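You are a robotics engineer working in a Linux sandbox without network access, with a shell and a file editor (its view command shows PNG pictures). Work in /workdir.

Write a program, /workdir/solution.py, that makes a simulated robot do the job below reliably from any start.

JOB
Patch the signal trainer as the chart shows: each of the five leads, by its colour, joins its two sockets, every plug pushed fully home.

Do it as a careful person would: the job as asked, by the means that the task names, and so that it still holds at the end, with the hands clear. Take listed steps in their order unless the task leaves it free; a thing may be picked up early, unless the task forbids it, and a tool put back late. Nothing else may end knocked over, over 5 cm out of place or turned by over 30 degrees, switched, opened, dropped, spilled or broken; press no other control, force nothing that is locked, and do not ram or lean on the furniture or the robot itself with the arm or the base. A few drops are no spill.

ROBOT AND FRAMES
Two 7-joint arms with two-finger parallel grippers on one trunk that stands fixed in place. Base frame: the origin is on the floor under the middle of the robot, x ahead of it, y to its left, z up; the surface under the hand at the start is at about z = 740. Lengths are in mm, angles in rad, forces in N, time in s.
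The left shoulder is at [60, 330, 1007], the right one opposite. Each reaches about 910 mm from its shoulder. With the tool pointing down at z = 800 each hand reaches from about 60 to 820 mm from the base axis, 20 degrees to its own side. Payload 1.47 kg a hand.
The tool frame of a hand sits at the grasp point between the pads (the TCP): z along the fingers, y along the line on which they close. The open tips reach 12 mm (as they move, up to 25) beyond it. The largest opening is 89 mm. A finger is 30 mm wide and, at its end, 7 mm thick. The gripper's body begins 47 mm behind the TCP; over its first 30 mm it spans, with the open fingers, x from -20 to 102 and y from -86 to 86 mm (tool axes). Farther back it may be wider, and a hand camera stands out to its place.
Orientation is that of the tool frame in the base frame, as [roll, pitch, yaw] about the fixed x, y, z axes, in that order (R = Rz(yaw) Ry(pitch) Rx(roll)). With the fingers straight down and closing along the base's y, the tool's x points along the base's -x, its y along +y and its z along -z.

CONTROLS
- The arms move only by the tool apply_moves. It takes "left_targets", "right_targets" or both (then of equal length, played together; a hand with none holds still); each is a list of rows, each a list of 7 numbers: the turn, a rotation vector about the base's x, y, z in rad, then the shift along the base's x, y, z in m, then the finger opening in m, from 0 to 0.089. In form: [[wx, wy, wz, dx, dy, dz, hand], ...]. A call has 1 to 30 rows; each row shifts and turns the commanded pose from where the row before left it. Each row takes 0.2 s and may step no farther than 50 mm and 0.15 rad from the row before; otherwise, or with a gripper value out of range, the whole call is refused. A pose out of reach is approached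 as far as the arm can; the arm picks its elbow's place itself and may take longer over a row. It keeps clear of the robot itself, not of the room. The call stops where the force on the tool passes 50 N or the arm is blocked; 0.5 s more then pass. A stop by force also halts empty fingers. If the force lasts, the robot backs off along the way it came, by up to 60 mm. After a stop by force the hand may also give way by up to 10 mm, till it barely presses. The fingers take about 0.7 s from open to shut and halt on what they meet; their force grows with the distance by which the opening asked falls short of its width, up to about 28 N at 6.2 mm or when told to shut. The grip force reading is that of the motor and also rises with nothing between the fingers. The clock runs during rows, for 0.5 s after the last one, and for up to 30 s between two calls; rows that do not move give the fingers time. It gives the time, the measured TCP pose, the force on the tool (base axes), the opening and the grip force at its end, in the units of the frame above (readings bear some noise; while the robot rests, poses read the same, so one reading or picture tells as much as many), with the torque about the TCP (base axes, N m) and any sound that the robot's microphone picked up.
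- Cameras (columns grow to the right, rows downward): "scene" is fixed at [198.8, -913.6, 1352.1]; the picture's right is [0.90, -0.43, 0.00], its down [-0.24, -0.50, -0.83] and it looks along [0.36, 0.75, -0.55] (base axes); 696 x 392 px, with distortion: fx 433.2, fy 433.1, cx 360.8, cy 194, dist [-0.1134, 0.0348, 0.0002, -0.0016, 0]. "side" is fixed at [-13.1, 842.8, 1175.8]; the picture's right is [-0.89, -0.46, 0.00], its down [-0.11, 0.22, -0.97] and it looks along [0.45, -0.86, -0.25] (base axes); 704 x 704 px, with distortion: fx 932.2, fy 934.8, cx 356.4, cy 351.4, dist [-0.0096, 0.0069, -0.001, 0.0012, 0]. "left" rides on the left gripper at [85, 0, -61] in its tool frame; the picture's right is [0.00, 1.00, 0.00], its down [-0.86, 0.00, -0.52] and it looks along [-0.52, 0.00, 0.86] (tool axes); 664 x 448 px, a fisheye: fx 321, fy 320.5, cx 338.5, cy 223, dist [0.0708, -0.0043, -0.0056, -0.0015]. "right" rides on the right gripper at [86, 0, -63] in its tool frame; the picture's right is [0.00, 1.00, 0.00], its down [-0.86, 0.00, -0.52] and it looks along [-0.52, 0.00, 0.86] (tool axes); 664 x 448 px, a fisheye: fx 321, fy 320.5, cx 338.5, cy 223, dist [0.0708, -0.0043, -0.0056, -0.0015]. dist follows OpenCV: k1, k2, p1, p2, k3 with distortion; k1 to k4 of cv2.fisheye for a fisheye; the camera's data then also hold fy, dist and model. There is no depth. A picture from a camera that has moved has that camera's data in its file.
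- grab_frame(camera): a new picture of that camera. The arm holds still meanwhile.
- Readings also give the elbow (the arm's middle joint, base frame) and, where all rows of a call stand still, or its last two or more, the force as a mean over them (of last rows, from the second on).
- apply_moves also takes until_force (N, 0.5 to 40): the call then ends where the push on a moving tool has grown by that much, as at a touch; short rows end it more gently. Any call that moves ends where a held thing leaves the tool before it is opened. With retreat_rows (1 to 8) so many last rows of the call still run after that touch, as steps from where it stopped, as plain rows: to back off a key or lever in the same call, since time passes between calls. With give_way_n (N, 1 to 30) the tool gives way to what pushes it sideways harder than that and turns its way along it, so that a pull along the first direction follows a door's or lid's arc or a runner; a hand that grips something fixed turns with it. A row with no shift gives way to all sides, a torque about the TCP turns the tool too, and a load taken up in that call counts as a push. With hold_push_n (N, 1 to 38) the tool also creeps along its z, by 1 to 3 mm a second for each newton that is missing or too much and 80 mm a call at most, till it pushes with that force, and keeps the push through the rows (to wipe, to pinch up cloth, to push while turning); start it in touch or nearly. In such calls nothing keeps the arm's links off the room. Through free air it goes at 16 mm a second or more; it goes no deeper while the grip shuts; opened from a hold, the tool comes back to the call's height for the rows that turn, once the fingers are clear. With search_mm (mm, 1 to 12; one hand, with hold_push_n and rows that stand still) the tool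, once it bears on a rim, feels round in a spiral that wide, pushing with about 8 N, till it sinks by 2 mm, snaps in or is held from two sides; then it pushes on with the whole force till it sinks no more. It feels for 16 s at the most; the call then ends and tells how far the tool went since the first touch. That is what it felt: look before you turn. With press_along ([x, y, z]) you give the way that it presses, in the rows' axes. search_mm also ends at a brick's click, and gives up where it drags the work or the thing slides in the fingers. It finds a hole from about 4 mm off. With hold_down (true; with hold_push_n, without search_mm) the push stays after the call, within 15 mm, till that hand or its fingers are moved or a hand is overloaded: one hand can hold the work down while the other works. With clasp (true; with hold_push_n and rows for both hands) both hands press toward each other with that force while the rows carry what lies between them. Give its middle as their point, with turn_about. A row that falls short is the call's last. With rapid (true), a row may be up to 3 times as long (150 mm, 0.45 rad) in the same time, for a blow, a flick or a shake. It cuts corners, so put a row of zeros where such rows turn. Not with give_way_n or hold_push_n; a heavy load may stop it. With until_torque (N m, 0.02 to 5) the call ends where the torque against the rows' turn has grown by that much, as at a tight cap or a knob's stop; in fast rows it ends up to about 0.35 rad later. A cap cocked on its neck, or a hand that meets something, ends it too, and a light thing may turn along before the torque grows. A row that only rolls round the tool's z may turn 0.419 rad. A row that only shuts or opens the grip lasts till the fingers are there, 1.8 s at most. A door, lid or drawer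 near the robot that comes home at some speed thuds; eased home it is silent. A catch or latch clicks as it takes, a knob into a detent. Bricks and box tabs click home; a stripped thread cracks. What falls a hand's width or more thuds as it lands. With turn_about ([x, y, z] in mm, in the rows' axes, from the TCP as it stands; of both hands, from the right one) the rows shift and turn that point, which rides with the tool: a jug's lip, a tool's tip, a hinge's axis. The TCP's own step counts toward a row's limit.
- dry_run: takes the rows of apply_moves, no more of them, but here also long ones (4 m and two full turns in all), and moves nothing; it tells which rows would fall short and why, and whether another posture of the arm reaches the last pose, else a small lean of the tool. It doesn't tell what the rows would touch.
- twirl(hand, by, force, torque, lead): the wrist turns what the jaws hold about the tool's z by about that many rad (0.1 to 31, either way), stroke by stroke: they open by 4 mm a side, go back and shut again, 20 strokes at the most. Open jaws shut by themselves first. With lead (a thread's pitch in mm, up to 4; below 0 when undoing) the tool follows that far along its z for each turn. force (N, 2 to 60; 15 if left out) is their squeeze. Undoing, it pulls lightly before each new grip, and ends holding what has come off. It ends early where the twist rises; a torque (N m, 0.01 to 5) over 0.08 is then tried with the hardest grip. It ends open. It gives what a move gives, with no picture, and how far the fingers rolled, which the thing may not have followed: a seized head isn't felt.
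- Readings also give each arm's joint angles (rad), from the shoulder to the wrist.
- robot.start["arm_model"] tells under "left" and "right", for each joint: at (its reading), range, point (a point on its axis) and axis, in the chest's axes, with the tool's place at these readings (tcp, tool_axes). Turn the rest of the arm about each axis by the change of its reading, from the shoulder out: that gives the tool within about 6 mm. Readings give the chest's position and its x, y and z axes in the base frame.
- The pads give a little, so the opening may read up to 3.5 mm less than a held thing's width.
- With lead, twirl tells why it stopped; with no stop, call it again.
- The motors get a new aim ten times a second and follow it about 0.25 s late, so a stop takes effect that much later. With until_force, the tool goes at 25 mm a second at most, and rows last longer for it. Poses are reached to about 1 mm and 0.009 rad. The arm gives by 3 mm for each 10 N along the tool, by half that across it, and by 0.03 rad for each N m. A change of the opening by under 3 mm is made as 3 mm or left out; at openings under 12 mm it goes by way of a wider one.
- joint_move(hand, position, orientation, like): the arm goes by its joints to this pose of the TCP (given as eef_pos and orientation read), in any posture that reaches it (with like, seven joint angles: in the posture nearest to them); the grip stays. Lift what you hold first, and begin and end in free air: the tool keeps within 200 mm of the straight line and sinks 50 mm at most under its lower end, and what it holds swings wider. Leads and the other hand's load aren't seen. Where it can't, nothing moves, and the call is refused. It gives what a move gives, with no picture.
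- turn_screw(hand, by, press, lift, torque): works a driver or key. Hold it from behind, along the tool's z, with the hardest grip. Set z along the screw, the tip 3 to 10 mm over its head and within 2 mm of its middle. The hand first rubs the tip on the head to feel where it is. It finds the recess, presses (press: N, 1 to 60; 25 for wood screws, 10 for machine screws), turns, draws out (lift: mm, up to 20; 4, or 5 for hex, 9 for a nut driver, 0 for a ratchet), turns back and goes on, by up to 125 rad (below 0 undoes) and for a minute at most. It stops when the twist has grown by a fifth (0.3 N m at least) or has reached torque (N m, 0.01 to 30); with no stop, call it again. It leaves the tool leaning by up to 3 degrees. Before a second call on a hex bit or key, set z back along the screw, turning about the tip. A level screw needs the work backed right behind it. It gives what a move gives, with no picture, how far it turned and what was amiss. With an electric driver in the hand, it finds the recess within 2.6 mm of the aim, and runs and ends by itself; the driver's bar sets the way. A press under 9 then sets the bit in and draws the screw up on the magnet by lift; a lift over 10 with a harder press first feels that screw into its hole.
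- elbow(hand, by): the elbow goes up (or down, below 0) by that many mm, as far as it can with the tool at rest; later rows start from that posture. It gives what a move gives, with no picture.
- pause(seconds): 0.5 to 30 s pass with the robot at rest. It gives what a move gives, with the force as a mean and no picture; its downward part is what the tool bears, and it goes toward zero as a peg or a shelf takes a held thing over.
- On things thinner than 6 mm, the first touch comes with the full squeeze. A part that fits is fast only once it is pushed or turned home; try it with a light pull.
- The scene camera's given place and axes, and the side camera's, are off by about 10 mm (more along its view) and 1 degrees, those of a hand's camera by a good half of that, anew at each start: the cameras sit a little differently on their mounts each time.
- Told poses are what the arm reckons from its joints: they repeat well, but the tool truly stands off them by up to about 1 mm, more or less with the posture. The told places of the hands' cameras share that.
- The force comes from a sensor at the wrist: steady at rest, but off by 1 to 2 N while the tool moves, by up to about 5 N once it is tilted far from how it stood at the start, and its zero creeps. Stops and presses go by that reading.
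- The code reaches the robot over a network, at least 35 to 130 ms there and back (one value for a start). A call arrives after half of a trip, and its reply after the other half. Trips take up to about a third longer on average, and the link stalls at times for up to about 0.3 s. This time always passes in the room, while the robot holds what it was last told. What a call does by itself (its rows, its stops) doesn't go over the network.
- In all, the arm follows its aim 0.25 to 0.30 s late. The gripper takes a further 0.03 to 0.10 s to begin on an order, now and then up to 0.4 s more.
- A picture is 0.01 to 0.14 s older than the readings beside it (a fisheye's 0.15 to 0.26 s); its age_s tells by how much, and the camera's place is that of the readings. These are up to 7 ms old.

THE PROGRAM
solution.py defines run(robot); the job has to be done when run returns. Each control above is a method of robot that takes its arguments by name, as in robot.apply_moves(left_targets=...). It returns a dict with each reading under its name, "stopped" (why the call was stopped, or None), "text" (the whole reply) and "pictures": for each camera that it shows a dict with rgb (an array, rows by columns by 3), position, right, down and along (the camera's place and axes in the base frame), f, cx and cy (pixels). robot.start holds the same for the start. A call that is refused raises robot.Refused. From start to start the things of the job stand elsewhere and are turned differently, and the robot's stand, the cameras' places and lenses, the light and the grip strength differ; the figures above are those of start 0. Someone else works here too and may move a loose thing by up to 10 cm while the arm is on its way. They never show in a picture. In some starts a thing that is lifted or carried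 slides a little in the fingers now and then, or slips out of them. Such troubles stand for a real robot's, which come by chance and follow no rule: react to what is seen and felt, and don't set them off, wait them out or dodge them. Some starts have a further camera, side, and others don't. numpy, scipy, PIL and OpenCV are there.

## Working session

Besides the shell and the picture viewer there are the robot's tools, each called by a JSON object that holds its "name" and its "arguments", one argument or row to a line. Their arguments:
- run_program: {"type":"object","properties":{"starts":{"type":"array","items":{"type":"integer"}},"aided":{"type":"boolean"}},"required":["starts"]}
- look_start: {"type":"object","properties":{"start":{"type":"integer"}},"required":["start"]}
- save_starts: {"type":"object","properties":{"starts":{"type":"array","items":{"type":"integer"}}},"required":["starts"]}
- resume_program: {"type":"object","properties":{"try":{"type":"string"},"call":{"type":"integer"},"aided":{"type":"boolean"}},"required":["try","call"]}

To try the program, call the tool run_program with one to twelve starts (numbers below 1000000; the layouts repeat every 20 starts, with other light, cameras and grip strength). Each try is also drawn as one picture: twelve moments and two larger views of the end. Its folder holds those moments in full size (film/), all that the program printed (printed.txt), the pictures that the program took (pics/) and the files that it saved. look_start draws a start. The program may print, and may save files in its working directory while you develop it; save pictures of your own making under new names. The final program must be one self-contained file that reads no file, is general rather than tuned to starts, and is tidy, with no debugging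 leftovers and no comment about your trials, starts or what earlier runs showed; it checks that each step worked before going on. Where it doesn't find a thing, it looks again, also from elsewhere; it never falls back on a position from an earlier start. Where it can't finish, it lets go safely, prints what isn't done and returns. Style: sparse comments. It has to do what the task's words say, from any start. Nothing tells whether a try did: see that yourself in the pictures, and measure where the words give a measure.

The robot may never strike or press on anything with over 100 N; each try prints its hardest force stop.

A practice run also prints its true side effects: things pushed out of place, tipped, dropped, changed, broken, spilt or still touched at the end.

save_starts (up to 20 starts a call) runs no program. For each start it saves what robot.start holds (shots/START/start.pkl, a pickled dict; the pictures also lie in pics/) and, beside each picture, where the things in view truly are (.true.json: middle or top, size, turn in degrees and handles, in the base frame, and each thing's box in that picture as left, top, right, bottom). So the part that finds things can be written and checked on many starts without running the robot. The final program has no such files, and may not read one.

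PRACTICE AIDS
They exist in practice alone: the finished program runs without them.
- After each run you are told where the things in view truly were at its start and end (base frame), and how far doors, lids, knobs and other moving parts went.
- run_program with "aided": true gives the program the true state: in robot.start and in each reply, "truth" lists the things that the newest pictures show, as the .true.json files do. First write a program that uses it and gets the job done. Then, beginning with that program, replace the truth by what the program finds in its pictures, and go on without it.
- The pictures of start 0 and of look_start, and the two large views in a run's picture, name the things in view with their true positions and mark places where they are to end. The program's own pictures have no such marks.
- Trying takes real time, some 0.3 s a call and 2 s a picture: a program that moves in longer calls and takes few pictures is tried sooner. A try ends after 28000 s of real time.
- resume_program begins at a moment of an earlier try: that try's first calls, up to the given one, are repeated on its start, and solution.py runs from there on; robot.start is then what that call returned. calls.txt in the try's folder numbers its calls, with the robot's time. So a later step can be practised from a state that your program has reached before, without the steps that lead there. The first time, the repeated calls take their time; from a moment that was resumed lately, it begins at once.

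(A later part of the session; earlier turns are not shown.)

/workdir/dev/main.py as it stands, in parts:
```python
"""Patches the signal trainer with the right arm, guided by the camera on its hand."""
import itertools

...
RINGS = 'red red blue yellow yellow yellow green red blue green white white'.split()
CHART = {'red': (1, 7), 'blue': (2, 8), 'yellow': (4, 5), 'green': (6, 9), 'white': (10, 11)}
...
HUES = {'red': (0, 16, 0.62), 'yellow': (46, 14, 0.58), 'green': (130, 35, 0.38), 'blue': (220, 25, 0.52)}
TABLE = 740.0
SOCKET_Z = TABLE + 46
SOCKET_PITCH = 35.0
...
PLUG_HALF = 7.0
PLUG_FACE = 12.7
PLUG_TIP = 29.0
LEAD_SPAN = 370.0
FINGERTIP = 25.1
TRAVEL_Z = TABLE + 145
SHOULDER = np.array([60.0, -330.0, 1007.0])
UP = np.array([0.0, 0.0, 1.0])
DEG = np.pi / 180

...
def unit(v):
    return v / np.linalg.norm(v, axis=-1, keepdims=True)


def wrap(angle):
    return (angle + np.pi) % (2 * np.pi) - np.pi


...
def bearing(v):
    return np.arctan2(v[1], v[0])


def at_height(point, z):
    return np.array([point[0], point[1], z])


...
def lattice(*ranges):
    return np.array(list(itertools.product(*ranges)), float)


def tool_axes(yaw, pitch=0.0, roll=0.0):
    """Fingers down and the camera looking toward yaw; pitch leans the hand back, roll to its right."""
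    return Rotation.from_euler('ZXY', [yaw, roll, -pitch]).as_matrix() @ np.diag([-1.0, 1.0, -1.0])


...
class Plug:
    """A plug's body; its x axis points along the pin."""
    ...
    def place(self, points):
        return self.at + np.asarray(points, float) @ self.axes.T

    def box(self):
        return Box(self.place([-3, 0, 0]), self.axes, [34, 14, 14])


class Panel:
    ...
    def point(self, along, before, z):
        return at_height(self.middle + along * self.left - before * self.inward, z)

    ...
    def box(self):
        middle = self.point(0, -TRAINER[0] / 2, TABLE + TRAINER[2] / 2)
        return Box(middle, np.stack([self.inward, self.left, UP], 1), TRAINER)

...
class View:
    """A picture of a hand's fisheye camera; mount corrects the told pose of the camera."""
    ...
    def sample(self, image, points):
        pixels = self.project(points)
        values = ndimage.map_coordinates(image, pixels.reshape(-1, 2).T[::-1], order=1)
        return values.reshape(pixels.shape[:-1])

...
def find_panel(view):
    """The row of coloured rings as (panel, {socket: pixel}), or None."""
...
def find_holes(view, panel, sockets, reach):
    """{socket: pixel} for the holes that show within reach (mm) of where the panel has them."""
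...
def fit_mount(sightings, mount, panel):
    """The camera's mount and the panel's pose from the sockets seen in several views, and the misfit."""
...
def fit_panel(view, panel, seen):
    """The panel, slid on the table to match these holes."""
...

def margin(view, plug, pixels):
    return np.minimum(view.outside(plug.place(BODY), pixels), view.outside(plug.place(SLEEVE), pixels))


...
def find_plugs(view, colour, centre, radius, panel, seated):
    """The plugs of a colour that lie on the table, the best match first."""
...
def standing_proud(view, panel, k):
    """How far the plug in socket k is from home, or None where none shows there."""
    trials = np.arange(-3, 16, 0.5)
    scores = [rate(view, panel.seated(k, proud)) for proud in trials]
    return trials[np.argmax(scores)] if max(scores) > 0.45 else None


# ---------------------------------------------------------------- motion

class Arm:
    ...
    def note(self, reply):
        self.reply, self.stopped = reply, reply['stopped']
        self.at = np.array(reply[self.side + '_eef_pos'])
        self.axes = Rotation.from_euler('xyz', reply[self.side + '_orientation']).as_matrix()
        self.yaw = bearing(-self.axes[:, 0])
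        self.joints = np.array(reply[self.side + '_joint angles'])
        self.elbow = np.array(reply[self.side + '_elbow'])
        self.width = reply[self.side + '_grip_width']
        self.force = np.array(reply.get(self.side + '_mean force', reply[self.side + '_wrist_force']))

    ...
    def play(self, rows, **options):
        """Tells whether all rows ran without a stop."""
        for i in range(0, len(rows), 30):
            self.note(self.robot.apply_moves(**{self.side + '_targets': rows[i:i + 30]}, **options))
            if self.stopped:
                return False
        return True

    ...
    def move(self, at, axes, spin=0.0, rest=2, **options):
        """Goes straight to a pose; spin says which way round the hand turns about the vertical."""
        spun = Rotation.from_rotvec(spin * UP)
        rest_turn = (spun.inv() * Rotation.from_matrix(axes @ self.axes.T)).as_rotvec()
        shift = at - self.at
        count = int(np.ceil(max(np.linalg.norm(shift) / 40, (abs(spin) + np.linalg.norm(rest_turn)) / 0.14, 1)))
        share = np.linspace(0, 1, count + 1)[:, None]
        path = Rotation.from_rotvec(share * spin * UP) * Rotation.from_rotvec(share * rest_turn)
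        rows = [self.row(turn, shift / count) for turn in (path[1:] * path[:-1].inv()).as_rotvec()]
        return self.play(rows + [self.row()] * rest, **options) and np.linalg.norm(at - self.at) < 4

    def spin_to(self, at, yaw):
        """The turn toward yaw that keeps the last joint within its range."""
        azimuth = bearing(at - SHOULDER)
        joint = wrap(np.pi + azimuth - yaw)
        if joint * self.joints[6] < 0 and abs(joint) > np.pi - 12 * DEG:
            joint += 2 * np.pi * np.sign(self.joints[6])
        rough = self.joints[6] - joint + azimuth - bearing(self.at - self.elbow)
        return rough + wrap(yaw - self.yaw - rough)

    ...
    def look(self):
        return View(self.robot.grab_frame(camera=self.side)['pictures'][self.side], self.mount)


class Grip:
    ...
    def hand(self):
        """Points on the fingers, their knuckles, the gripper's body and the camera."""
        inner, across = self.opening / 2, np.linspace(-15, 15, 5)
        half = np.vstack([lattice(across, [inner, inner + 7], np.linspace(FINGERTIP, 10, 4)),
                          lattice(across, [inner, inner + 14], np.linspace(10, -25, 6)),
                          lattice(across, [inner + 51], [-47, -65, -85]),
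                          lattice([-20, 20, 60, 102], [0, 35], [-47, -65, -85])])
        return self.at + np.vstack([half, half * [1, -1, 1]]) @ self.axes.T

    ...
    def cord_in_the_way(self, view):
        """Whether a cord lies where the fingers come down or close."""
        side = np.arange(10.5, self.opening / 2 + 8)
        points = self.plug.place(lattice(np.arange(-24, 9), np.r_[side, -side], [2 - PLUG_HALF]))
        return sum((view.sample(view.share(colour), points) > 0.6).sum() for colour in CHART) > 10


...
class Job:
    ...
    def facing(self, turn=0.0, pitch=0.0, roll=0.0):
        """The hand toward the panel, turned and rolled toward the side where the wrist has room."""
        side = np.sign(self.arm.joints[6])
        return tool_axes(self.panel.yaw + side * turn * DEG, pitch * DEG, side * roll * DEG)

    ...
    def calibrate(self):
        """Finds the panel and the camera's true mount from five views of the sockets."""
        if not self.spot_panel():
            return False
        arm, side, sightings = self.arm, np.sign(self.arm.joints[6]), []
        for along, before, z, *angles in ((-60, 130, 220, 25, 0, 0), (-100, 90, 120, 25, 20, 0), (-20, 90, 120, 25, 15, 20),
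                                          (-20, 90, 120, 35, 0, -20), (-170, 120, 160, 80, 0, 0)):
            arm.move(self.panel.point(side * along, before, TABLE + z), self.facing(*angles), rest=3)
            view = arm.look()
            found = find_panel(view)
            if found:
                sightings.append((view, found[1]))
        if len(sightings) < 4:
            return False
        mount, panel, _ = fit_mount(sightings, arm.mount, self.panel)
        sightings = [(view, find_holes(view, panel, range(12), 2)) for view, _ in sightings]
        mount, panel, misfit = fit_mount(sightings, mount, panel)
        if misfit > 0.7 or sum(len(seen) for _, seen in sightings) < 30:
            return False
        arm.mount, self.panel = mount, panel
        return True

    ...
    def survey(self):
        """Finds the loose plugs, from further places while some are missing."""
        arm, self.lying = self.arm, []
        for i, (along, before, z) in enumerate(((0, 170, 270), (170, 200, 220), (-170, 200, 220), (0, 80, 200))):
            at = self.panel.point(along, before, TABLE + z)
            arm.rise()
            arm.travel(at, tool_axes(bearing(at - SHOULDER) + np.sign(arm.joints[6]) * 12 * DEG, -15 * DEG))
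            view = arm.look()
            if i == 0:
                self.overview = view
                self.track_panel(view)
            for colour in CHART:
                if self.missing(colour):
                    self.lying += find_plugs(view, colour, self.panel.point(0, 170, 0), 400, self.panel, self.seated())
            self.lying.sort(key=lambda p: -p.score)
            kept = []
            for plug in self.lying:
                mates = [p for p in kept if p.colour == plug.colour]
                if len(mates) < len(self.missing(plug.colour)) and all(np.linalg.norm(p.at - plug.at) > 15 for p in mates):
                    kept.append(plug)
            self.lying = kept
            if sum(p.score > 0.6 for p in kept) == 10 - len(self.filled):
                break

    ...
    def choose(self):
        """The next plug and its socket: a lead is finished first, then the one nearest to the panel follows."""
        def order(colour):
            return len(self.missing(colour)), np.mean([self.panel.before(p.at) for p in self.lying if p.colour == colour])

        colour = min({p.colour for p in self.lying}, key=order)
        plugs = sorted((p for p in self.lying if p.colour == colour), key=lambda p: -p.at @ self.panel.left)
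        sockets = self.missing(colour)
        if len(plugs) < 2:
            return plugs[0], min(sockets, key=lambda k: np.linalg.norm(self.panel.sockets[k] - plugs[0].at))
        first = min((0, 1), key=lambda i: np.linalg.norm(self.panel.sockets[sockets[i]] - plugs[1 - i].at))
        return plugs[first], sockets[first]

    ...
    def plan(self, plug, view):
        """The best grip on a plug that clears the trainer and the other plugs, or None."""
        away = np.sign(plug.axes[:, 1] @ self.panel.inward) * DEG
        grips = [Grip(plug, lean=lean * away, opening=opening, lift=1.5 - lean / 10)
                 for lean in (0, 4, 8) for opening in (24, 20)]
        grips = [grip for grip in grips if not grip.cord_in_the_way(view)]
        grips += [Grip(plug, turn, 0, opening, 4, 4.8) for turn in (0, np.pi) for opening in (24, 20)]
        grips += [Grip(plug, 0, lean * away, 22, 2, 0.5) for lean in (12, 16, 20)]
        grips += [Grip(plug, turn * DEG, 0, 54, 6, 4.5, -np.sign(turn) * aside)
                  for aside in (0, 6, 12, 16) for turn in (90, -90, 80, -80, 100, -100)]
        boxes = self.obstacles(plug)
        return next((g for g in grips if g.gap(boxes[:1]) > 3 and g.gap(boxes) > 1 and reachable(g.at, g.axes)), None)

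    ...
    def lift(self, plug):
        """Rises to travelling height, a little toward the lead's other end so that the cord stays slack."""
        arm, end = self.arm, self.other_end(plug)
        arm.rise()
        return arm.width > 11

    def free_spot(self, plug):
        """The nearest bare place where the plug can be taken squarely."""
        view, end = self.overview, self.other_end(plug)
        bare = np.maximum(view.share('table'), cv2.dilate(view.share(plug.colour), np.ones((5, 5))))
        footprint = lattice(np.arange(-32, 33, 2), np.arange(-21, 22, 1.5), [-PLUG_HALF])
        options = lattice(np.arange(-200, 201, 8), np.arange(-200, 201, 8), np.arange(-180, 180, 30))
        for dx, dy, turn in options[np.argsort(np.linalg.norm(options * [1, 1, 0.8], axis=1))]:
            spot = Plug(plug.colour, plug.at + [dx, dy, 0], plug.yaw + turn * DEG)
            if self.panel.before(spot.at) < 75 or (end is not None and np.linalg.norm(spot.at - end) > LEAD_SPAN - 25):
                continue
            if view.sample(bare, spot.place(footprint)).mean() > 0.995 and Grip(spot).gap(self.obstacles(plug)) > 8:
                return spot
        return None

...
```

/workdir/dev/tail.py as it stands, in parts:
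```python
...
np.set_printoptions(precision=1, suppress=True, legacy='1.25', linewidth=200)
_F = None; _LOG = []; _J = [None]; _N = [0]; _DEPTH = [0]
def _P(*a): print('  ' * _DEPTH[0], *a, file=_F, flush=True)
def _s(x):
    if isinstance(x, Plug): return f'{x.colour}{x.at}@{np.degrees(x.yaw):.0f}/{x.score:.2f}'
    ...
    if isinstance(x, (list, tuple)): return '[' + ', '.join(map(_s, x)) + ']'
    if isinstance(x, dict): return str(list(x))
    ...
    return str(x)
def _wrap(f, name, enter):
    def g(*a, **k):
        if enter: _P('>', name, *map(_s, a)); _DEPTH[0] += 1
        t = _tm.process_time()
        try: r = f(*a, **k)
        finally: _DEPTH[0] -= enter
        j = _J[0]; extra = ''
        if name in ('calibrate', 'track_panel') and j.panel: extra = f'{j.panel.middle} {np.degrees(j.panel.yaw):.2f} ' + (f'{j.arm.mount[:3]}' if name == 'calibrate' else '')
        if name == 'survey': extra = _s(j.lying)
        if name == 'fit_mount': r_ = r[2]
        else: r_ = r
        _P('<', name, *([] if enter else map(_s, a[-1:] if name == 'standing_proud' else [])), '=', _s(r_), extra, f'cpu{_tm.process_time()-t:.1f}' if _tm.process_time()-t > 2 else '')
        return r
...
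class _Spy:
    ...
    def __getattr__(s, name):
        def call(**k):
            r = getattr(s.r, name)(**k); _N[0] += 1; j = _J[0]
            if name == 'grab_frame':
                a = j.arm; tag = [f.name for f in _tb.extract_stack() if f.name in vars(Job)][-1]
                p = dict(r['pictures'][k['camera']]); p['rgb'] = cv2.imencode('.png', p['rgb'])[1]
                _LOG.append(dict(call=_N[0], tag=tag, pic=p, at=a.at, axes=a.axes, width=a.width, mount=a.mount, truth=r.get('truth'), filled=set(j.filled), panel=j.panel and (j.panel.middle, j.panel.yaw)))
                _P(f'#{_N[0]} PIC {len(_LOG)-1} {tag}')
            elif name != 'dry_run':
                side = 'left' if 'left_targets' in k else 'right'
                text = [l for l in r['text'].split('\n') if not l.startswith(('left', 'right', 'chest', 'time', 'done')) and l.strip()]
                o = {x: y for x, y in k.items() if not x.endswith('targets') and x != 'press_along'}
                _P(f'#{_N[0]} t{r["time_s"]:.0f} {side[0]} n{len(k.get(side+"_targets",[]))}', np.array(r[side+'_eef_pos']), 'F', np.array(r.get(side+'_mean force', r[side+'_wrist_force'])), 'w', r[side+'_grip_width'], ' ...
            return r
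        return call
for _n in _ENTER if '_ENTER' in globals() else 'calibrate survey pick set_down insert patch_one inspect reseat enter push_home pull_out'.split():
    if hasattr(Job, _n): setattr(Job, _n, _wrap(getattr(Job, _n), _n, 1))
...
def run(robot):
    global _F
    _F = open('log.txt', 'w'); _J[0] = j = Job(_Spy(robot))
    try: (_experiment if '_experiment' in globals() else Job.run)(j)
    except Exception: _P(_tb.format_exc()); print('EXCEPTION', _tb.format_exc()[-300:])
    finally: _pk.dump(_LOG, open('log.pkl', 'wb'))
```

```bash
cd /workdir/dev; cp main.py main_v1.py; python3 - <<'E'
s=open('main.py').read()
head=s[:s.index('# ---------------------------------------------------------------- motion')]
head=head.replace("LEAD_SPAN = 370.0\n","PIN_LENGTH = PLUG_TIP - PLUG_FACE\nLEAD_SPAN = 370.0\n")
head=head.replace("SOCKET_Z = TABLE + 46","SOCKET_Z = TABLE + 46")
head=head.replace('''def margin(view, plug, pixels):''','''def follow_panel(view, panel, filled):
    """The panel where its rings and plugs show best, in case the trainer was shifted."""
    glow = {c: cv2.GaussianBlur(cv2.dilate(view.share(c), np.ones((5, 5))), (0, 0), 2) for c in HUES}

    def match(trial, shifts):
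        marks = [trial.seated(k).at if k in filled else trial.sockets[k] for k in range(10)]
        return sum(view.sample(glow[colour], mark + shifts) for colour, mark in zip(RINGS, marks))

    present = match(panel, np.zeros((1, 3)))[0]
    if present > 4:
        return panel
    shifts, yaws = lattice(np.arange(-120, 121, 3), np.arange(-120, 121, 3), [0]), panel.yaw + np.arange(-25, 26) * DEG
    scores = np.array([match(Panel(panel.middle, yaw), shifts) for yaw in yaws])
    i, j = np.unravel_index(scores.argmax(), scores.shape)
    return Panel(panel.middle + shifts[j], yaws[i]) if scores[i, j] > max(3.5, present + 1.5) else panel


def margin(view, plug, pixels):''')
open('head.py','w').write(head)
E
cat > body.py <<'E'
# ---------------------------------------------------------------- motion

class Arm:
    def __init__(self, robot, side):
        self.robot, self.side, self.snaps = robot, side, 0
        self.note(robot.start)
        self.opening, self.mount = min(self.width, 89.0), np.zeros(6)

    def note(self, reply):
        self.stopped = reply['stopped']
        self.snaps += 'snap' in reply['text']
        self.at = np.array(reply[self.side + '_eef_pos'])
        self.angles = list(reply[self.side + '_orientation'])
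        self.axes = Rotation.from_euler('xyz', self.angles).as_matrix()
        self.joints = np.array(reply[self.side + '_joint angles'])
        self.elbow = np.array(reply[self.side + '_elbow'])
        self.width = reply[self.side + '_grip_width']
        self.force = np.array(reply.get(self.side + '_mean force', reply[self.side + '_wrist_force']))

    def holding(self):
        return self.opening == 0 and self.width > 11

    def row(self, turn=(0, 0, 0), shift=(0, 0, 0)):
        return [*map(float, turn), *(float(s) / 1000 for s in shift), float(self.opening) / 1000]

    def play(self, rows, **options):
        """Tells whether all rows ran without a stop."""
        for i in range(0, len(rows), 30):
            self.note(self.robot.apply_moves(**{self.side + '_targets': rows[i:i + 30]}, **options))
            if self.stopped:
                return False
        return True

    def shift(self, by, step=40.0, rest=1, **options):
        count = max(1, int(np.ceil(np.linalg.norm(by) / step)))
        return self.play([self.row(shift=by / count)] * count + [self.row()] * rest, **options)

    def move(self, at, axes, spin=0.0, rest=2, **options):
        """Goes straight to a pose; spin says which way round the hand turns about the vertical."""
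        spun = Rotation.from_rotvec(spin * UP)
        rest_turn = (spun.inv() * Rotation.from_matrix(axes @ self.axes.T)).as_rotvec()
        shift = at - self.at
        count = int(np.ceil(max(np.linalg.norm(shift) / 40, (abs(spin) + np.linalg.norm(rest_turn)) / 0.14, 1)))
        share = np.linspace(0, 1, count + 1)[:, None]
        path = Rotation.from_rotvec(share * spin * UP) * Rotation.from_rotvec(share * rest_turn)
        rows = [self.row(turn, shift / count) for turn in (path[1:] * path[:-1].inv()).as_rotvec()]
        return self.play(rows + [self.row()] * rest, **options) and self.is_near(at, axes, 4, 0.05)

    def is_near(self, at, axes, distance, angle):
        return np.linalg.norm(at - self.at) < distance and np.abs(axes - self.axes).max() < angle

    def spin_to(self, at, yaw):
        """The turn toward yaw that keeps the last joint within its range."""
        azimuth = bearing(at - SHOULDER)
        joint = wrap(np.pi + azimuth - yaw)
        if joint * self.joints[6] < 0 and abs(joint) > np.pi - ELBOW_PLAY:
            joint += 2 * np.pi * np.sign(self.joints[6])
        rough = self.joints[6] - joint + azimuth - bearing(self.at - self.elbow)
        return rough + wrap(yaw - bearing(-self.axes[:, 0]) - rough)

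    def travel(self, at, axes):
        """Goes to a pose in free air, the other way round if the wrist runs out of turn."""
        for attempt in range(3):
            spin = self.spin_to(at, bearing(-axes[:, 0]))
            if attempt and abs(self.joints[6]) > 2.9 and spin * self.joints[6] < -0.1:
                spin -= 2 * np.pi * np.sign(spin)
            if self.move(at, axes, spin):
                return True
            if self.opening == 0 and not self.holding():
                break
        return False

    def rise(self, z=TRAVEL_Z):
        """Backs off along the fingers."""
        for _ in range(2):
            if self.at[2] < z - 5:
                self.shift(self.axes[:, 2] * (z - self.at[2]) / self.axes[2, 2], rest=0)

    def unwind(self):
        """The first and third joint can wind up against each other until one meets its stop."""
        if np.abs(self.joints[[0, 2]]).max() > 1.3:
            like = [0.0, 0.0, 0.0, 2.0, 0.0, 1.4, float(self.joints[6])]
            with contextlib.suppress(self.robot.Refused):
                self.note(self.robot.joint_move(hand=self.side, position=self.at.tolist(), orientation=self.angles, like=like))

    def grip(self, opening):
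        self.opening = min(opening, 89.0)
        self.play([self.row()] * 3)

    def look(self):
        return View(self.robot.grab_frame(camera=self.side)['pictures'][self.side], self.mount)


class Grip:
    """A way to take a plug; only a square one holds it well enough to plug it in."""

    def __init__(self, plug, turn=0.0, lean=0.0, opening=24.0, back=8.0, lift=1.5, aside=0.0):
        self.plug, self.turn, self.opening = plug, turn, opening
        self.square = turn == 0 and abs(lean) < 9 * DEG
        self.axes = tool_axes(plug.yaw + turn, 0, lean)
        sunk = (PLUG_HALF - lift - (opening / 2 + 7) * abs(np.sin(lean))) / np.cos(lean)
        self.at = plug.place([-back, aside, 0]) - (FINGERTIP - sunk) * self.axes[:, 2]
        self.above = self.at + self.axes[:, 2] * (TRAVEL_Z - self.at[2]) / self.axes[2, 2]

    def hand(self):
        """Points on the fingers, their knuckles, the gripper's body and the camera."""
        inner, across = self.opening / 2, np.linspace(-15, 15, 5)
        half = np.vstack([lattice(across, [inner, inner + 7], np.linspace(FINGERTIP, 10, 4)),
                          lattice(across, [inner, inner + 14], np.linspace(10, -25, 6)),
                          lattice(across, [inner + 51], [-47, -65, -85]),
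                          lattice([-20, 20, 60, 102], [0, 35], [-47, -65, -85])])
        return self.at + np.vstack([half, half * [1, -1, 1]]) @ self.axes.T

    def gap(self, boxes):
        hand = self.hand()
        return min(box.gap(hand) for box in boxes)

    def cord_in_the_way(self, view):
        """Whether a cord lies where the fingers come down or close."""
        side = np.arange(10.5, self.opening / 2 + 8)
        points = self.plug.place(lattice(np.arange(-24, 9), np.r_[side, -side], [2 - PLUG_HALF]))
        return sum((view.sample(view.share(colour), points) > 0.6).sum() for colour in CHART) > 10


def reachable(at, axes):
    wrist = at - 247 * axes[:, 2] - SHOULDER
    return np.hypot(np.hypot(*wrist[:2]) - 76, wrist[2]) < 640


# ---------------------------------------------------------------- the job

class Job:
    def __init__(self, robot):
        self.robot, self.arm = robot, Arm(robot, 'right')
        self.panel = self.overview = None
        self.filled, self.home = set(), set()
        self.lying, self.mistaken = [], []
        self.tries = dict.fromkeys(CHART, 0)

    # ---- looking

    def facing(self, turn=0.0, pitch=0.0, roll=0.0):
        """The hand toward the panel, turned and rolled toward the side where the wrist has room."""
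        side = np.sign(self.arm.joints[6])
        return tool_axes(self.panel.yaw + side * turn * DEG, pitch * DEG, side * roll * DEG)

    def look_from(self, at, pitch=0.0):
        arm = self.arm
        arm.rise()
        arm.travel(at, tool_axes(bearing(at - SHOULDER) + np.sign(arm.joints[6]) * 12 * DEG, pitch * DEG))
        return arm.look()

    def spot_panel(self):
        found = find_panel(self.arm.look())
        for x, y in ((400, -280), (450, -120), (420, -450), (300, -280)):
            found = found or find_panel(self.look_from(np.array([x, y, TABLE + 320])))
        self.panel = found and found[0]
        return bool(found)

    def calibrate(self):
        """Finds the panel and the camera's true mount from five views of the sockets."""
        if not self.spot_panel():
            return False
        arm, side, sightings = self.arm, np.sign(self.arm.joints[6]), []
        for along, before, z, *angles in ((-60, 130, 220, 25, 0, 0), (-100, 90, 120, 25, 20, 0), (-20, 90, 120, 25, 15, 20),
                                          (-20, 90, 120, 35, 0, -20), (-170, 120, 160, 80, 0, 0)):
            arm.move(self.panel.point(side * along, before, TABLE + z), self.facing(*angles), rest=3)
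            view = arm.look()
            found = find_panel(view)
            if found:
                sightings.append((view, found[1]))
        if len(sightings) < 4:
            return False
        mount, panel, _ = fit_mount(sightings, arm.mount, self.panel)
        sightings = [(view, find_holes(view, panel, range(12), 2)) for view, _ in sightings]
        mount, panel, misfit = fit_mount(sightings, mount, panel)
        if misfit > 0.7 or sum(len(seen) for _, seen in sightings) < 30:
            return False
        arm.mount, self.panel = mount, panel
        return True

    def track_panel(self, view, least=2):
        seen = find_holes(view, self.panel, set(range(12)) - self.filled, 4)
        if len(seen) >= least:
            self.panel = fit_panel(view, self.panel, seen)
        return seen

    def seated(self):
        return [self.panel.seated(k) for k in self.filled]

    def missing(self, colour):
        return [k for k in CHART[colour] if k not in self.filled]

    def plausible(self, plug):
        def apart(others):
            return [np.linalg.norm(p.at - plug.at) for p in others if p.colour == plug.colour]

        return all(d < LEAD_SPAN + 20 for d in apart(self.seated())) and sum(d < 15 for d in apart(self.mistaken)) < 2

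    def survey(self):
        """Finds the loose plugs, from further places while some are missing."""
        found = []
        for i, (along, before, z) in enumerate(((0, 125, 300), (170, 150, 220), (-170, 150, 220), (0, 260, 200))):
            view = self.look_from(self.panel.point(along, before, TABLE + z), -15)
            if i == 0:
                self.arm.unwind()
                self.overview = view
            self.panel = follow_panel(view, self.panel, self.filled)
            self.track_panel(view)
            for colour in filter(self.missing, CHART):
                found += find_plugs(view, colour, self.panel.point(0, 170, 0), 400, self.panel, self.seated())
            self.lying = []
            for plug in sorted(filter(self.plausible, found), key=lambda p: -p.score):
                mates = [p for p in self.lying if p.colour == plug.colour]
                if len(mates) < len(self.missing(plug.colour)) and all(np.linalg.norm(p.at - plug.at) > 15 for p in mates):
                    self.lying.append(plug)
            if sum(p.score > 0.65 for p in self.lying) == 10 - len(self.filled):
                break

    # ---- planning

    def choose(self):
        """The next plug and its socket: a lead is finished first, then the one nearest to the panel follows."""
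        def order(colour):
            before = np.mean([self.panel.before(p.at) for p in self.lying if p.colour == colour])
            return self.tries[colour] // 5, len(self.missing(colour)), before

        colour = min({p.colour for p in self.lying}, key=order)
        plugs = sorted((p for p in self.lying if p.colour == colour), key=lambda p: -p.at @ self.panel.left)
        sockets = self.missing(colour)
        if len(plugs) < 2:
            return plugs[0], min(sockets, key=lambda k: np.linalg.norm(self.panel.sockets[k] - plugs[0].at))
        # The plug that the wrist can turn the short way goes first, so the loose end isn't twisted.
        first = int(bearing(self.panel.sockets[sockets[1]] - SHOULDER) > self.panel.yaw + DEG - ELBOW_PLAY)
        return plugs[first], sockets[first]

    def others(self, plug):
        return [p for p in self.lying + self.seated() if np.linalg.norm(p.at - plug.at) > 9]

    def other_end(self, plug):
        return next((p.at for p in self.others(plug) if p.colour == plug.colour), None)

    def obstacles(self, plug):
        return [self.panel.box()] + [p.box() for p in self.others(plug)]

    def plan(self, plug, view):
        """The best grip on a plug that clears the trainer and the other plugs, or None."""
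        away = np.sign(plug.axes[:, 1] @ self.panel.inward) * DEG
        grips = [Grip(plug, lean=lean * away, opening=opening, lift=1.5 - lean / 10)
                 for lean in (0, 4, 8) for opening in (24, 20)]
        grips = [grip for grip in grips if not grip.cord_in_the_way(view)]
        grips += [Grip(plug, turn, 0, opening, back, 4.8) for turn, back in ((0, 8), (np.pi, 4)) for opening in (24, 20)]
        grips += [Grip(plug, 0, lean * away, 22, 2, 0.5) for lean in (12, 16, 20)]
        grips += [Grip(plug, turn * DEG, 0, 54, 6, 4.5, -np.sign(turn) * aside)
                  for aside in (0, 6, 12, 16) for turn in (90, -90, 80, -80, 100, -100)]
        boxes = self.obstacles(plug)
        return next((g for g in grips if g.gap(boxes[:1]) > 3 and g.gap(boxes) > 1 and reachable(g.at, g.axes)), None)

    def free_spot(self, plug):
        """The nearest bare place where the plug can be taken squarely."""
        view, end, boxes = self.overview, self.other_end(plug), self.obstacles(plug)
        bare = np.maximum(view.share('table'), cv2.dilate(view.share(plug.colour), np.ones((5, 5))))
        footprint = lattice(np.arange(-32, 33, 2), np.arange(-21, 22, 1.5), [-PLUG_HALF])
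        options = lattice(np.arange(-200, 201, 8), np.arange(-200, 201, 8), np.arange(-180, 180, 30))
        for dx, dy, turn in options[np.argsort(np.linalg.norm(options * [1, 1, 0.8], axis=1))]:
            spot = Plug(plug.colour, plug.at + [dx, dy, 0], plug.yaw + turn * DEG)
            inside = 75 < self.panel.before(spot.at) < 250 and (spot.at - self.panel.middle) @ self.panel.left > -200
            if (inside and (end is None or np.linalg.norm(spot.at - end) < LEAD_SPAN - 25)
                    and view.sample(bare, spot.place(footprint)).mean() > 0.995 and Grip(spot).gap(boxes) > 8):
                return spot
        return Plug(plug.colour, self.panel.point(0, 200, TABLE + PLUG_HALF), self.panel.yaw)

    def socket_axes(self, k):
        """The hand square to the panel, rolled where that is needed to reach the socket."""
        poses = (Grip(self.panel.seated(k), lean=roll * DEG) for roll in range(0, 17, 4))
        return next((g.axes for g in poses if reachable(g.at, g.axes)), tool_axes(self.panel.yaw, 0, 20 * DEG))

    # ---- handling

    def aim(self, plug):
        """Goes over a plug, measures it from there and returns a grip for it, or None."""
        arm, grip = self.arm, self.plan(plug, self.overview) or Grip(plug)
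        for _ in range(3):
            arm.opening = grip.opening
            arm.travel(grip.above, grip.axes)
            view = arm.look()
            found = find_plugs(view, plug.colour, plug.at, 40, self.panel, self.seated())
            if not found:
                self.mistaken.append(plug)
                return None
            self.lying = [p for p in self.lying if p is not plug]
            plug = min(found, key=lambda p: np.linalg.norm(p.at - plug.at))
            self.lying.append(plug)
            grip = self.plan(plug, view)
            if grip is None or arm.is_near(grip.above, grip.axes, 15, 0.2):
                break
        return grip

    def take(self, grip):
        """Feels its way down and closes the fingers; tells whether they hold something."""
        arm, down = self.arm, grip.axes[:, 2]
        arm.opening, near = grip.opening, grip.at - 16 * down
        if not (arm.travel(grip.above, grip.axes) and arm.move(near, grip.axes, rest=1, until_force=6)):
            return False
        arm.move(near, grip.axes, rest=0)
        if not arm.shift(grip.at - arm.at, step=2.5, until_force=2.5):
            if arm.at[2] > grip.at[2] + 5:
                return False
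            arm.shift(-down)
        arm.grip(0)
        if grip.square and arm.width > 18.2:
            # A cord is caught beside the plug.
            arm.grip(grip.opening)
            arm.shift(-3.5 * down)
            arm.grip(0)
            grip.square = arm.width < 18.2
        raised = np.clip((arm.width - 14.4) / 2, 0, 1.6) * UP
        grip.held = (grip.plug.at + raised - arm.at) @ arm.axes * [1, 0, 1]
        return arm.holding()

    def lift(self, plug):
        """Rises to travelling height, a little toward the lead's other end so that the cord stays slack."""
        arm, end = self.arm, self.other_end(plug)
        arm.rise(TRAVEL_Z - 55)
        if end is not None and arm.holding():
            slack = 35 * unit(at_height(end - arm.at, 0))
            slack -= max(0, slack @ self.panel.inward) * self.panel.inward
            arm.move(at_height(arm.at + slack, TRAVEL_Z), arm.axes, rest=0)
        arm.rise()
        return arm.holding()

    def set_down(self, grip):
        arm, spot = self.arm, self.free_spot(grip.plug)
        axes = tool_axes(spot.yaw + grip.turn)
        at = spot.at - axes @ grip.held
        arm.rise()
        if arm.travel(at_height(at, TRAVEL_Z), axes):
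            arm.move(at_height(at, TABLE + FINGERTIP + 40), axes, rest=0)
        if arm.holding():
            arm.shift((TABLE + FINGERTIP + 1.5 - arm.at[2]) * UP, step=3, until_force=2.5)

    def let_go(self):
        self.arm.grip(max(24.0, self.arm.width + 8) if self.arm.opening == 0 else self.arm.opening)
        self.arm.rise()
        self.arm.opening = 24.0

    def tip(self, grip):
        return self.arm.at + self.arm.axes @ (grip.held - [PLUG_TIP, 0, 0])

    def depth(self, grip):
        return -self.panel.before(self.tip(grip))

    def line_up(self, grip, k):
        """Brings the pin of the held plug just before socket k; tells whether it got there."""
        arm = self.arm

        def target(gap):
            return at_height(self.panel.sockets[k] - gap * self.panel.inward, SOCKET_Z)

        def pose(gap):
            axes = self.socket_axes(k)
            return target(gap) - axes @ (grip.held - [PLUG_TIP, 0, 0]), axes

        at, axes = pose(22)
        if not (arm.travel(at_height(at, TRAVEL_Z), axes) and arm.move(at, axes, rest=3, until_force=10)):
            return False
        view = arm.look()
        if not (arm.holding() and self.track_panel(view, 1) and arm.move(*pose(7), rest=3)):
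            return False
        self.track_panel(arm.look(), 1)
        for _ in range(3):
            error = target(3) - self.tip(grip)
            if np.linalg.norm(error) > 0.4:
                arm.shift(error)
        return arm.holding()

    def enter(self, grip):
        """Slides the pin into the socket, feeling round for it if the pin meets the rim."""
        arm, inward = self.arm, self.panel.inward
        if not arm.shift(10 * inward, step=1.5, until_force=7) and self.depth(grip) < 4:
            arm.play([arm.row()] * 3, hold_push_n=9, search_mm=5, press_along=inward.tolist())
        return arm.holding() and self.depth(grip) > 3.5

    def push_home(self, grip, unloaded, limit):
        """Pushes in stages, giving way sideways, till the plug snaps in or the force is at its limit."""
        arm, inward, snaps = self.arm, self.panel.inward, self.arm.snaps
        step = np.clip(PIN_LENGTH - self.depth(grip), 2, 10) * inward
        for _ in range(14):
            arm.shift(step, step=2)
            load = arm.force - unloaded
            push = -load @ inward
            if push > (11 if arm.snaps > snaps else limit) or self.depth(grip) > PIN_LENGTH + 4 or not arm.holding():
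                break
            step = 2 * inward + np.clip((load + push * inward) / 6, -1, 1)
        arm.shift(min(0, 1 - push) / 2.8 * inward)
        return arm.snaps > snaps

    def insert(self, grip, k):
        """Leaves the held plug in socket k, or else on the table."""
        arm = self.arm
        if self.line_up(grip, k):
            unloaded = arm.force
            snapped = self.enter(grip) and self.push_home(grip, unloaded, 26)
            if snapped or self.depth(grip) > 10:
                self.let_go()
                self.secure(k, snapped)
                return
            arm.shift(-(self.depth(grip) + 20) * self.panel.inward, step=4)
        if arm.holding():
            self.set_down(grip)
        self.let_go()

    def secure(self, k, snapped):
        """Checks by eye that the plug in socket k is home, and pushes it again while it isn't."""
        arm = self.arm
        self.filled.add(k)
        self.home.discard(k)
        for limit in (26, 34, None):
            view = arm.look()
            self.track_panel(view)
            proud = standing_proud(view, self.panel, k)
            if proud is not None and proud < 2 and (snapped or limit != 26):
                self.home.add(k)
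            if k in self.home or limit is None:
                return
            lean = np.arcsin(self.socket_axes(k)[2, 1])
            grip, unloaded = Grip(self.panel.seated(k, max(proud or 0, 0)), lean=lean, lift=1.5 - 19 * lean), arm.force
            if self.take(grip):
                snapped = self.push_home(grip, unloaded, limit)
            elif arm.opening == 0:
                self.filled.discard(k)
            self.let_go()
            if k not in self.filled:
                return

    def patch_one(self, plug, k):
        self.tries[plug.colour] += 1
        grip = self.aim(plug)
        if grip and self.take(grip) and self.lift(grip.plug):
            if grip.square:
                return self.insert(grip, k)
            self.set_down(grip)
        self.let_go()

    def inspect(self):
        """Looks at all ten sockets from close by and sees to any plug that isn't home."""
        for group in (1, 2), (4, 5, 6), (7, 8, 9), (10, 11):
            doubtful = []
            view = self.look_from(at_height(self.panel.sockets[list(group)].mean(0) - 40 * self.panel.inward, TRAVEL_Z))
            self.track_panel(view)
            for k in group:
                proud = standing_proud(view, self.panel, k)
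                if k in self.filled if proud is None else proud >= 2 or k not in self.home:
                    doubtful.append(k)
            for k in doubtful:
                self.arm.travel(Grip(self.panel.seated(k)).above, self.socket_axes(k))
                self.secure(k, k in self.home)

    def work(self):
        Arm(self.robot, 'left').move(np.array([380.0, 330.0, 1130.0]), tool_axes(45 * DEG), rest=0)
        if not any(self.calibrate() for _ in range(3)):
            print('The panel of the trainer was not found.')
            return
        self.arm.opening = 24.0
        for _ in range(3):
            while len(self.filled) < 10 and sum(self.tries.values()) < 30:
                self.survey()
                if not self.lying:
                    break
                self.patch_one(*self.choose())
            self.inspect()
            if len(self.filled) == 10:
                break
        self.look_from(self.panel.point(0, 200, TABLE + 280))


def run(robot):
    job = Job(robot)
    try:
        job.work()
    except robot.Refused as refusal:
        print(f'A move was refused: {refusal}')
        job.let_go()
    for colour, sockets in CHART.items():
        if not job.home.issuperset(sockets):
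            print(f'Not done: the {colour} lead is not plugged home at both ends.')
E
sed -i 's/^import itertools/import contextlib\nimport itertools/; s/^DEG = np.pi \/ 180/DEG = np.pi \/ 180\nELBOW_PLAY = 12 * DEG/' head.py
cat > build.sh <<'E'
#!/bin/bash
# build.sh [experiment.py]
cd /workdir; cat dev/head.py dev/body.py > dev/main.py; cat dev/main.py dev/tail.py $1 > solution.py; python3 -m py_compile solution.py
E
python3 - <<'E'
s=open('tail.py').read()
s=s.replace("'calibrate survey pick set_down insert patch_one inspect reseat enter push_home pull_out'","'calibrate survey aim take set_down insert patch_one inspect secure line_up enter push_home drag_by_cord'")
s=s.replace("if name == 'survey': extra = _s(j.lying)","if name == 'survey': extra = _s(j.lying)\n        if name == 'take': extra = _s(a[1])")
s=s.replace("if f.name in vars(Job)][-1]","if f.name in vars(Job) and f.name != 'look_from'][-1]")
s=s.replace("_experiment if '_experiment' in globals() else Job.run)(j)","_experiment if '_experiment' in globals() else Job.work)(j)")
s=s.replace("finally: _pk.dump(_LOG, open('log.pkl', 'wb'))","finally: _pk.dump(_LOG, open('log.pkl', 'wb')); _P('END', j.home, j.tries); print(len(j.home), list(j.tries.values()))")
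s=s.replace("panel=j.panel and (j.panel.middle, j.panel.yaw)))","panel=j.panel and (j.panel.middle, j.panel.yaw), grip=_G[0] and (_G[0].plug.colour, getattr(_G[0], 'held', None))))")
s=s.replace("_F = None;","_G = [None]; _F = None;")
s=s.replace("        t = _tm.process_time()\n","        t = _tm.process_time()\n        if name == 'take': _G[0] = a[1]\n")
s=s.replace("o = {x: y for x, y in k.items() if not x.endswith('targets') and x != 'press_along'}","o = {x: y for x, y in k.items() if not x.endswith('targets') and x not in ('press_along', 'position', 'orientation', 'like')}")
s=s.replace("r = getattr(s.r, name)(**k); _N[0] += 1; j = _J[0]","try: r = getattr(s.r, name)(**k)\n            except s.Refused as e: _P('REFUSED', name, str(e)[:300]); raise\n            _N[0] += 1; j = _J[0]")
open('tail.py','w').write(s)
E
./build.sh; python3 -m pyflakes main.py 2>&1 | head; python3 - <<'E'
from lg import *
import time
for run in ['011_start10','011_start7']:
    L=load(run)
    for i,e in enumerate(L):
        if e['tag']=='survey' and i%2==0 and i<60:
            v=view(e); p=Panel(*e['panel']); q=Panel(p.middle+[40,-70,0],p.yaw+.1); t=time.time(); r=follow_panel(v,q,e['filled']); t=time.time()-t
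            print(i,len(e['filled']),follow_panel(v,p,e['filled']) is p,(r.middle-p.middle)[:2],round((r.yaw-p.yaw)/DEG,1),round(t,1),end=' | ')
E
```

```text
python3.13: No module named pyflakes
6 0 True [ 1. -4.] 0.7 0.2 | 12 1 True [ 1. -4.] 0.7 0.2 | 14 1 True [-2. -1.] -0.3 0.2 | 24 3 True [ 1. -4.] -0.3 0.2 | 28 3 True [ 1. -4.] -0.3 0.2 | 38 5 True [ 1. -4.] 0.7 0.2 | 48 7 True [-2. -4.] -0.3 0.2 | 58 9 True [ 4. -4.] 2.7 0.2 | 6 0 True [ 1. -1.] -0.3 0.2 | 12 1 True [ 1. -4.] -0.3 0.2 | 14 1 True [ 1. -4.] 0.7 0.2 | 24 3 True [ 1. -4.] 0.7 0.2 | 26 3 True [ 1. -4.] 0.7 0.2 | 32 4 True [ 1. -4.] 0.7 0.2 | 34 4 True [ 1. -4.] -0.3 0.2 | 46 6 True [ 1. -4.] 0.7 0.2 | 48 6 True [ 1. -4.] -0.3 0.2 | 
```

```bash
cd /workdir/dev; python3 - <<'E'
s=open('head.py').read()
s=s.replace('''    return Panel(panel.middle + shifts[j], yaws[i]) if scores[i, j] > max(3.5, present + 1.5) else panel
''','''    if scores[i, j] < max(3.5, present + 1.5):
        return panel
    panel = Panel(panel.middle + shifts[j], yaws[i])
    return fit_panel(view, panel, find_holes(view, panel, set(range(12)) - filled, 8))
''')
open('head.py','w').write(s)
E
./build.sh; python3 - <<'E'
from lg import *
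L=load('011_start10')
for i,e in enumerate(L):
    if e['tag']=='survey' and i%2==0 and i<60:
        v=view(e); p=Panel(*e['panel']); q=Panel(p.middle+[40,-70,0],p.yaw+.1); r=follow_panel(v,q,e['filled'])
        print(i,(r.middle-p.middle)[:2],round((r.yaw-p.yaw)/DEG,1),end=' | ')
print(fit_panel(v,p,{}).middle)
E
```

```text
6 [-0.1  0.4] 0.0 | 12 [-0.6  0. ] 0.1 | 14 [-0.6  1. ] 0.1 | 24 [0.2 0.1] -0.0 | 28 [-0.1 -0.3] 0.0 | 38 [ 0.6 -0.3] -0.1 | 48 [-0.2 -0.1] 0.1 | 58 [ 4.4 -0.5] 3.1 | [ 566.3 -245.3  785.5]
```

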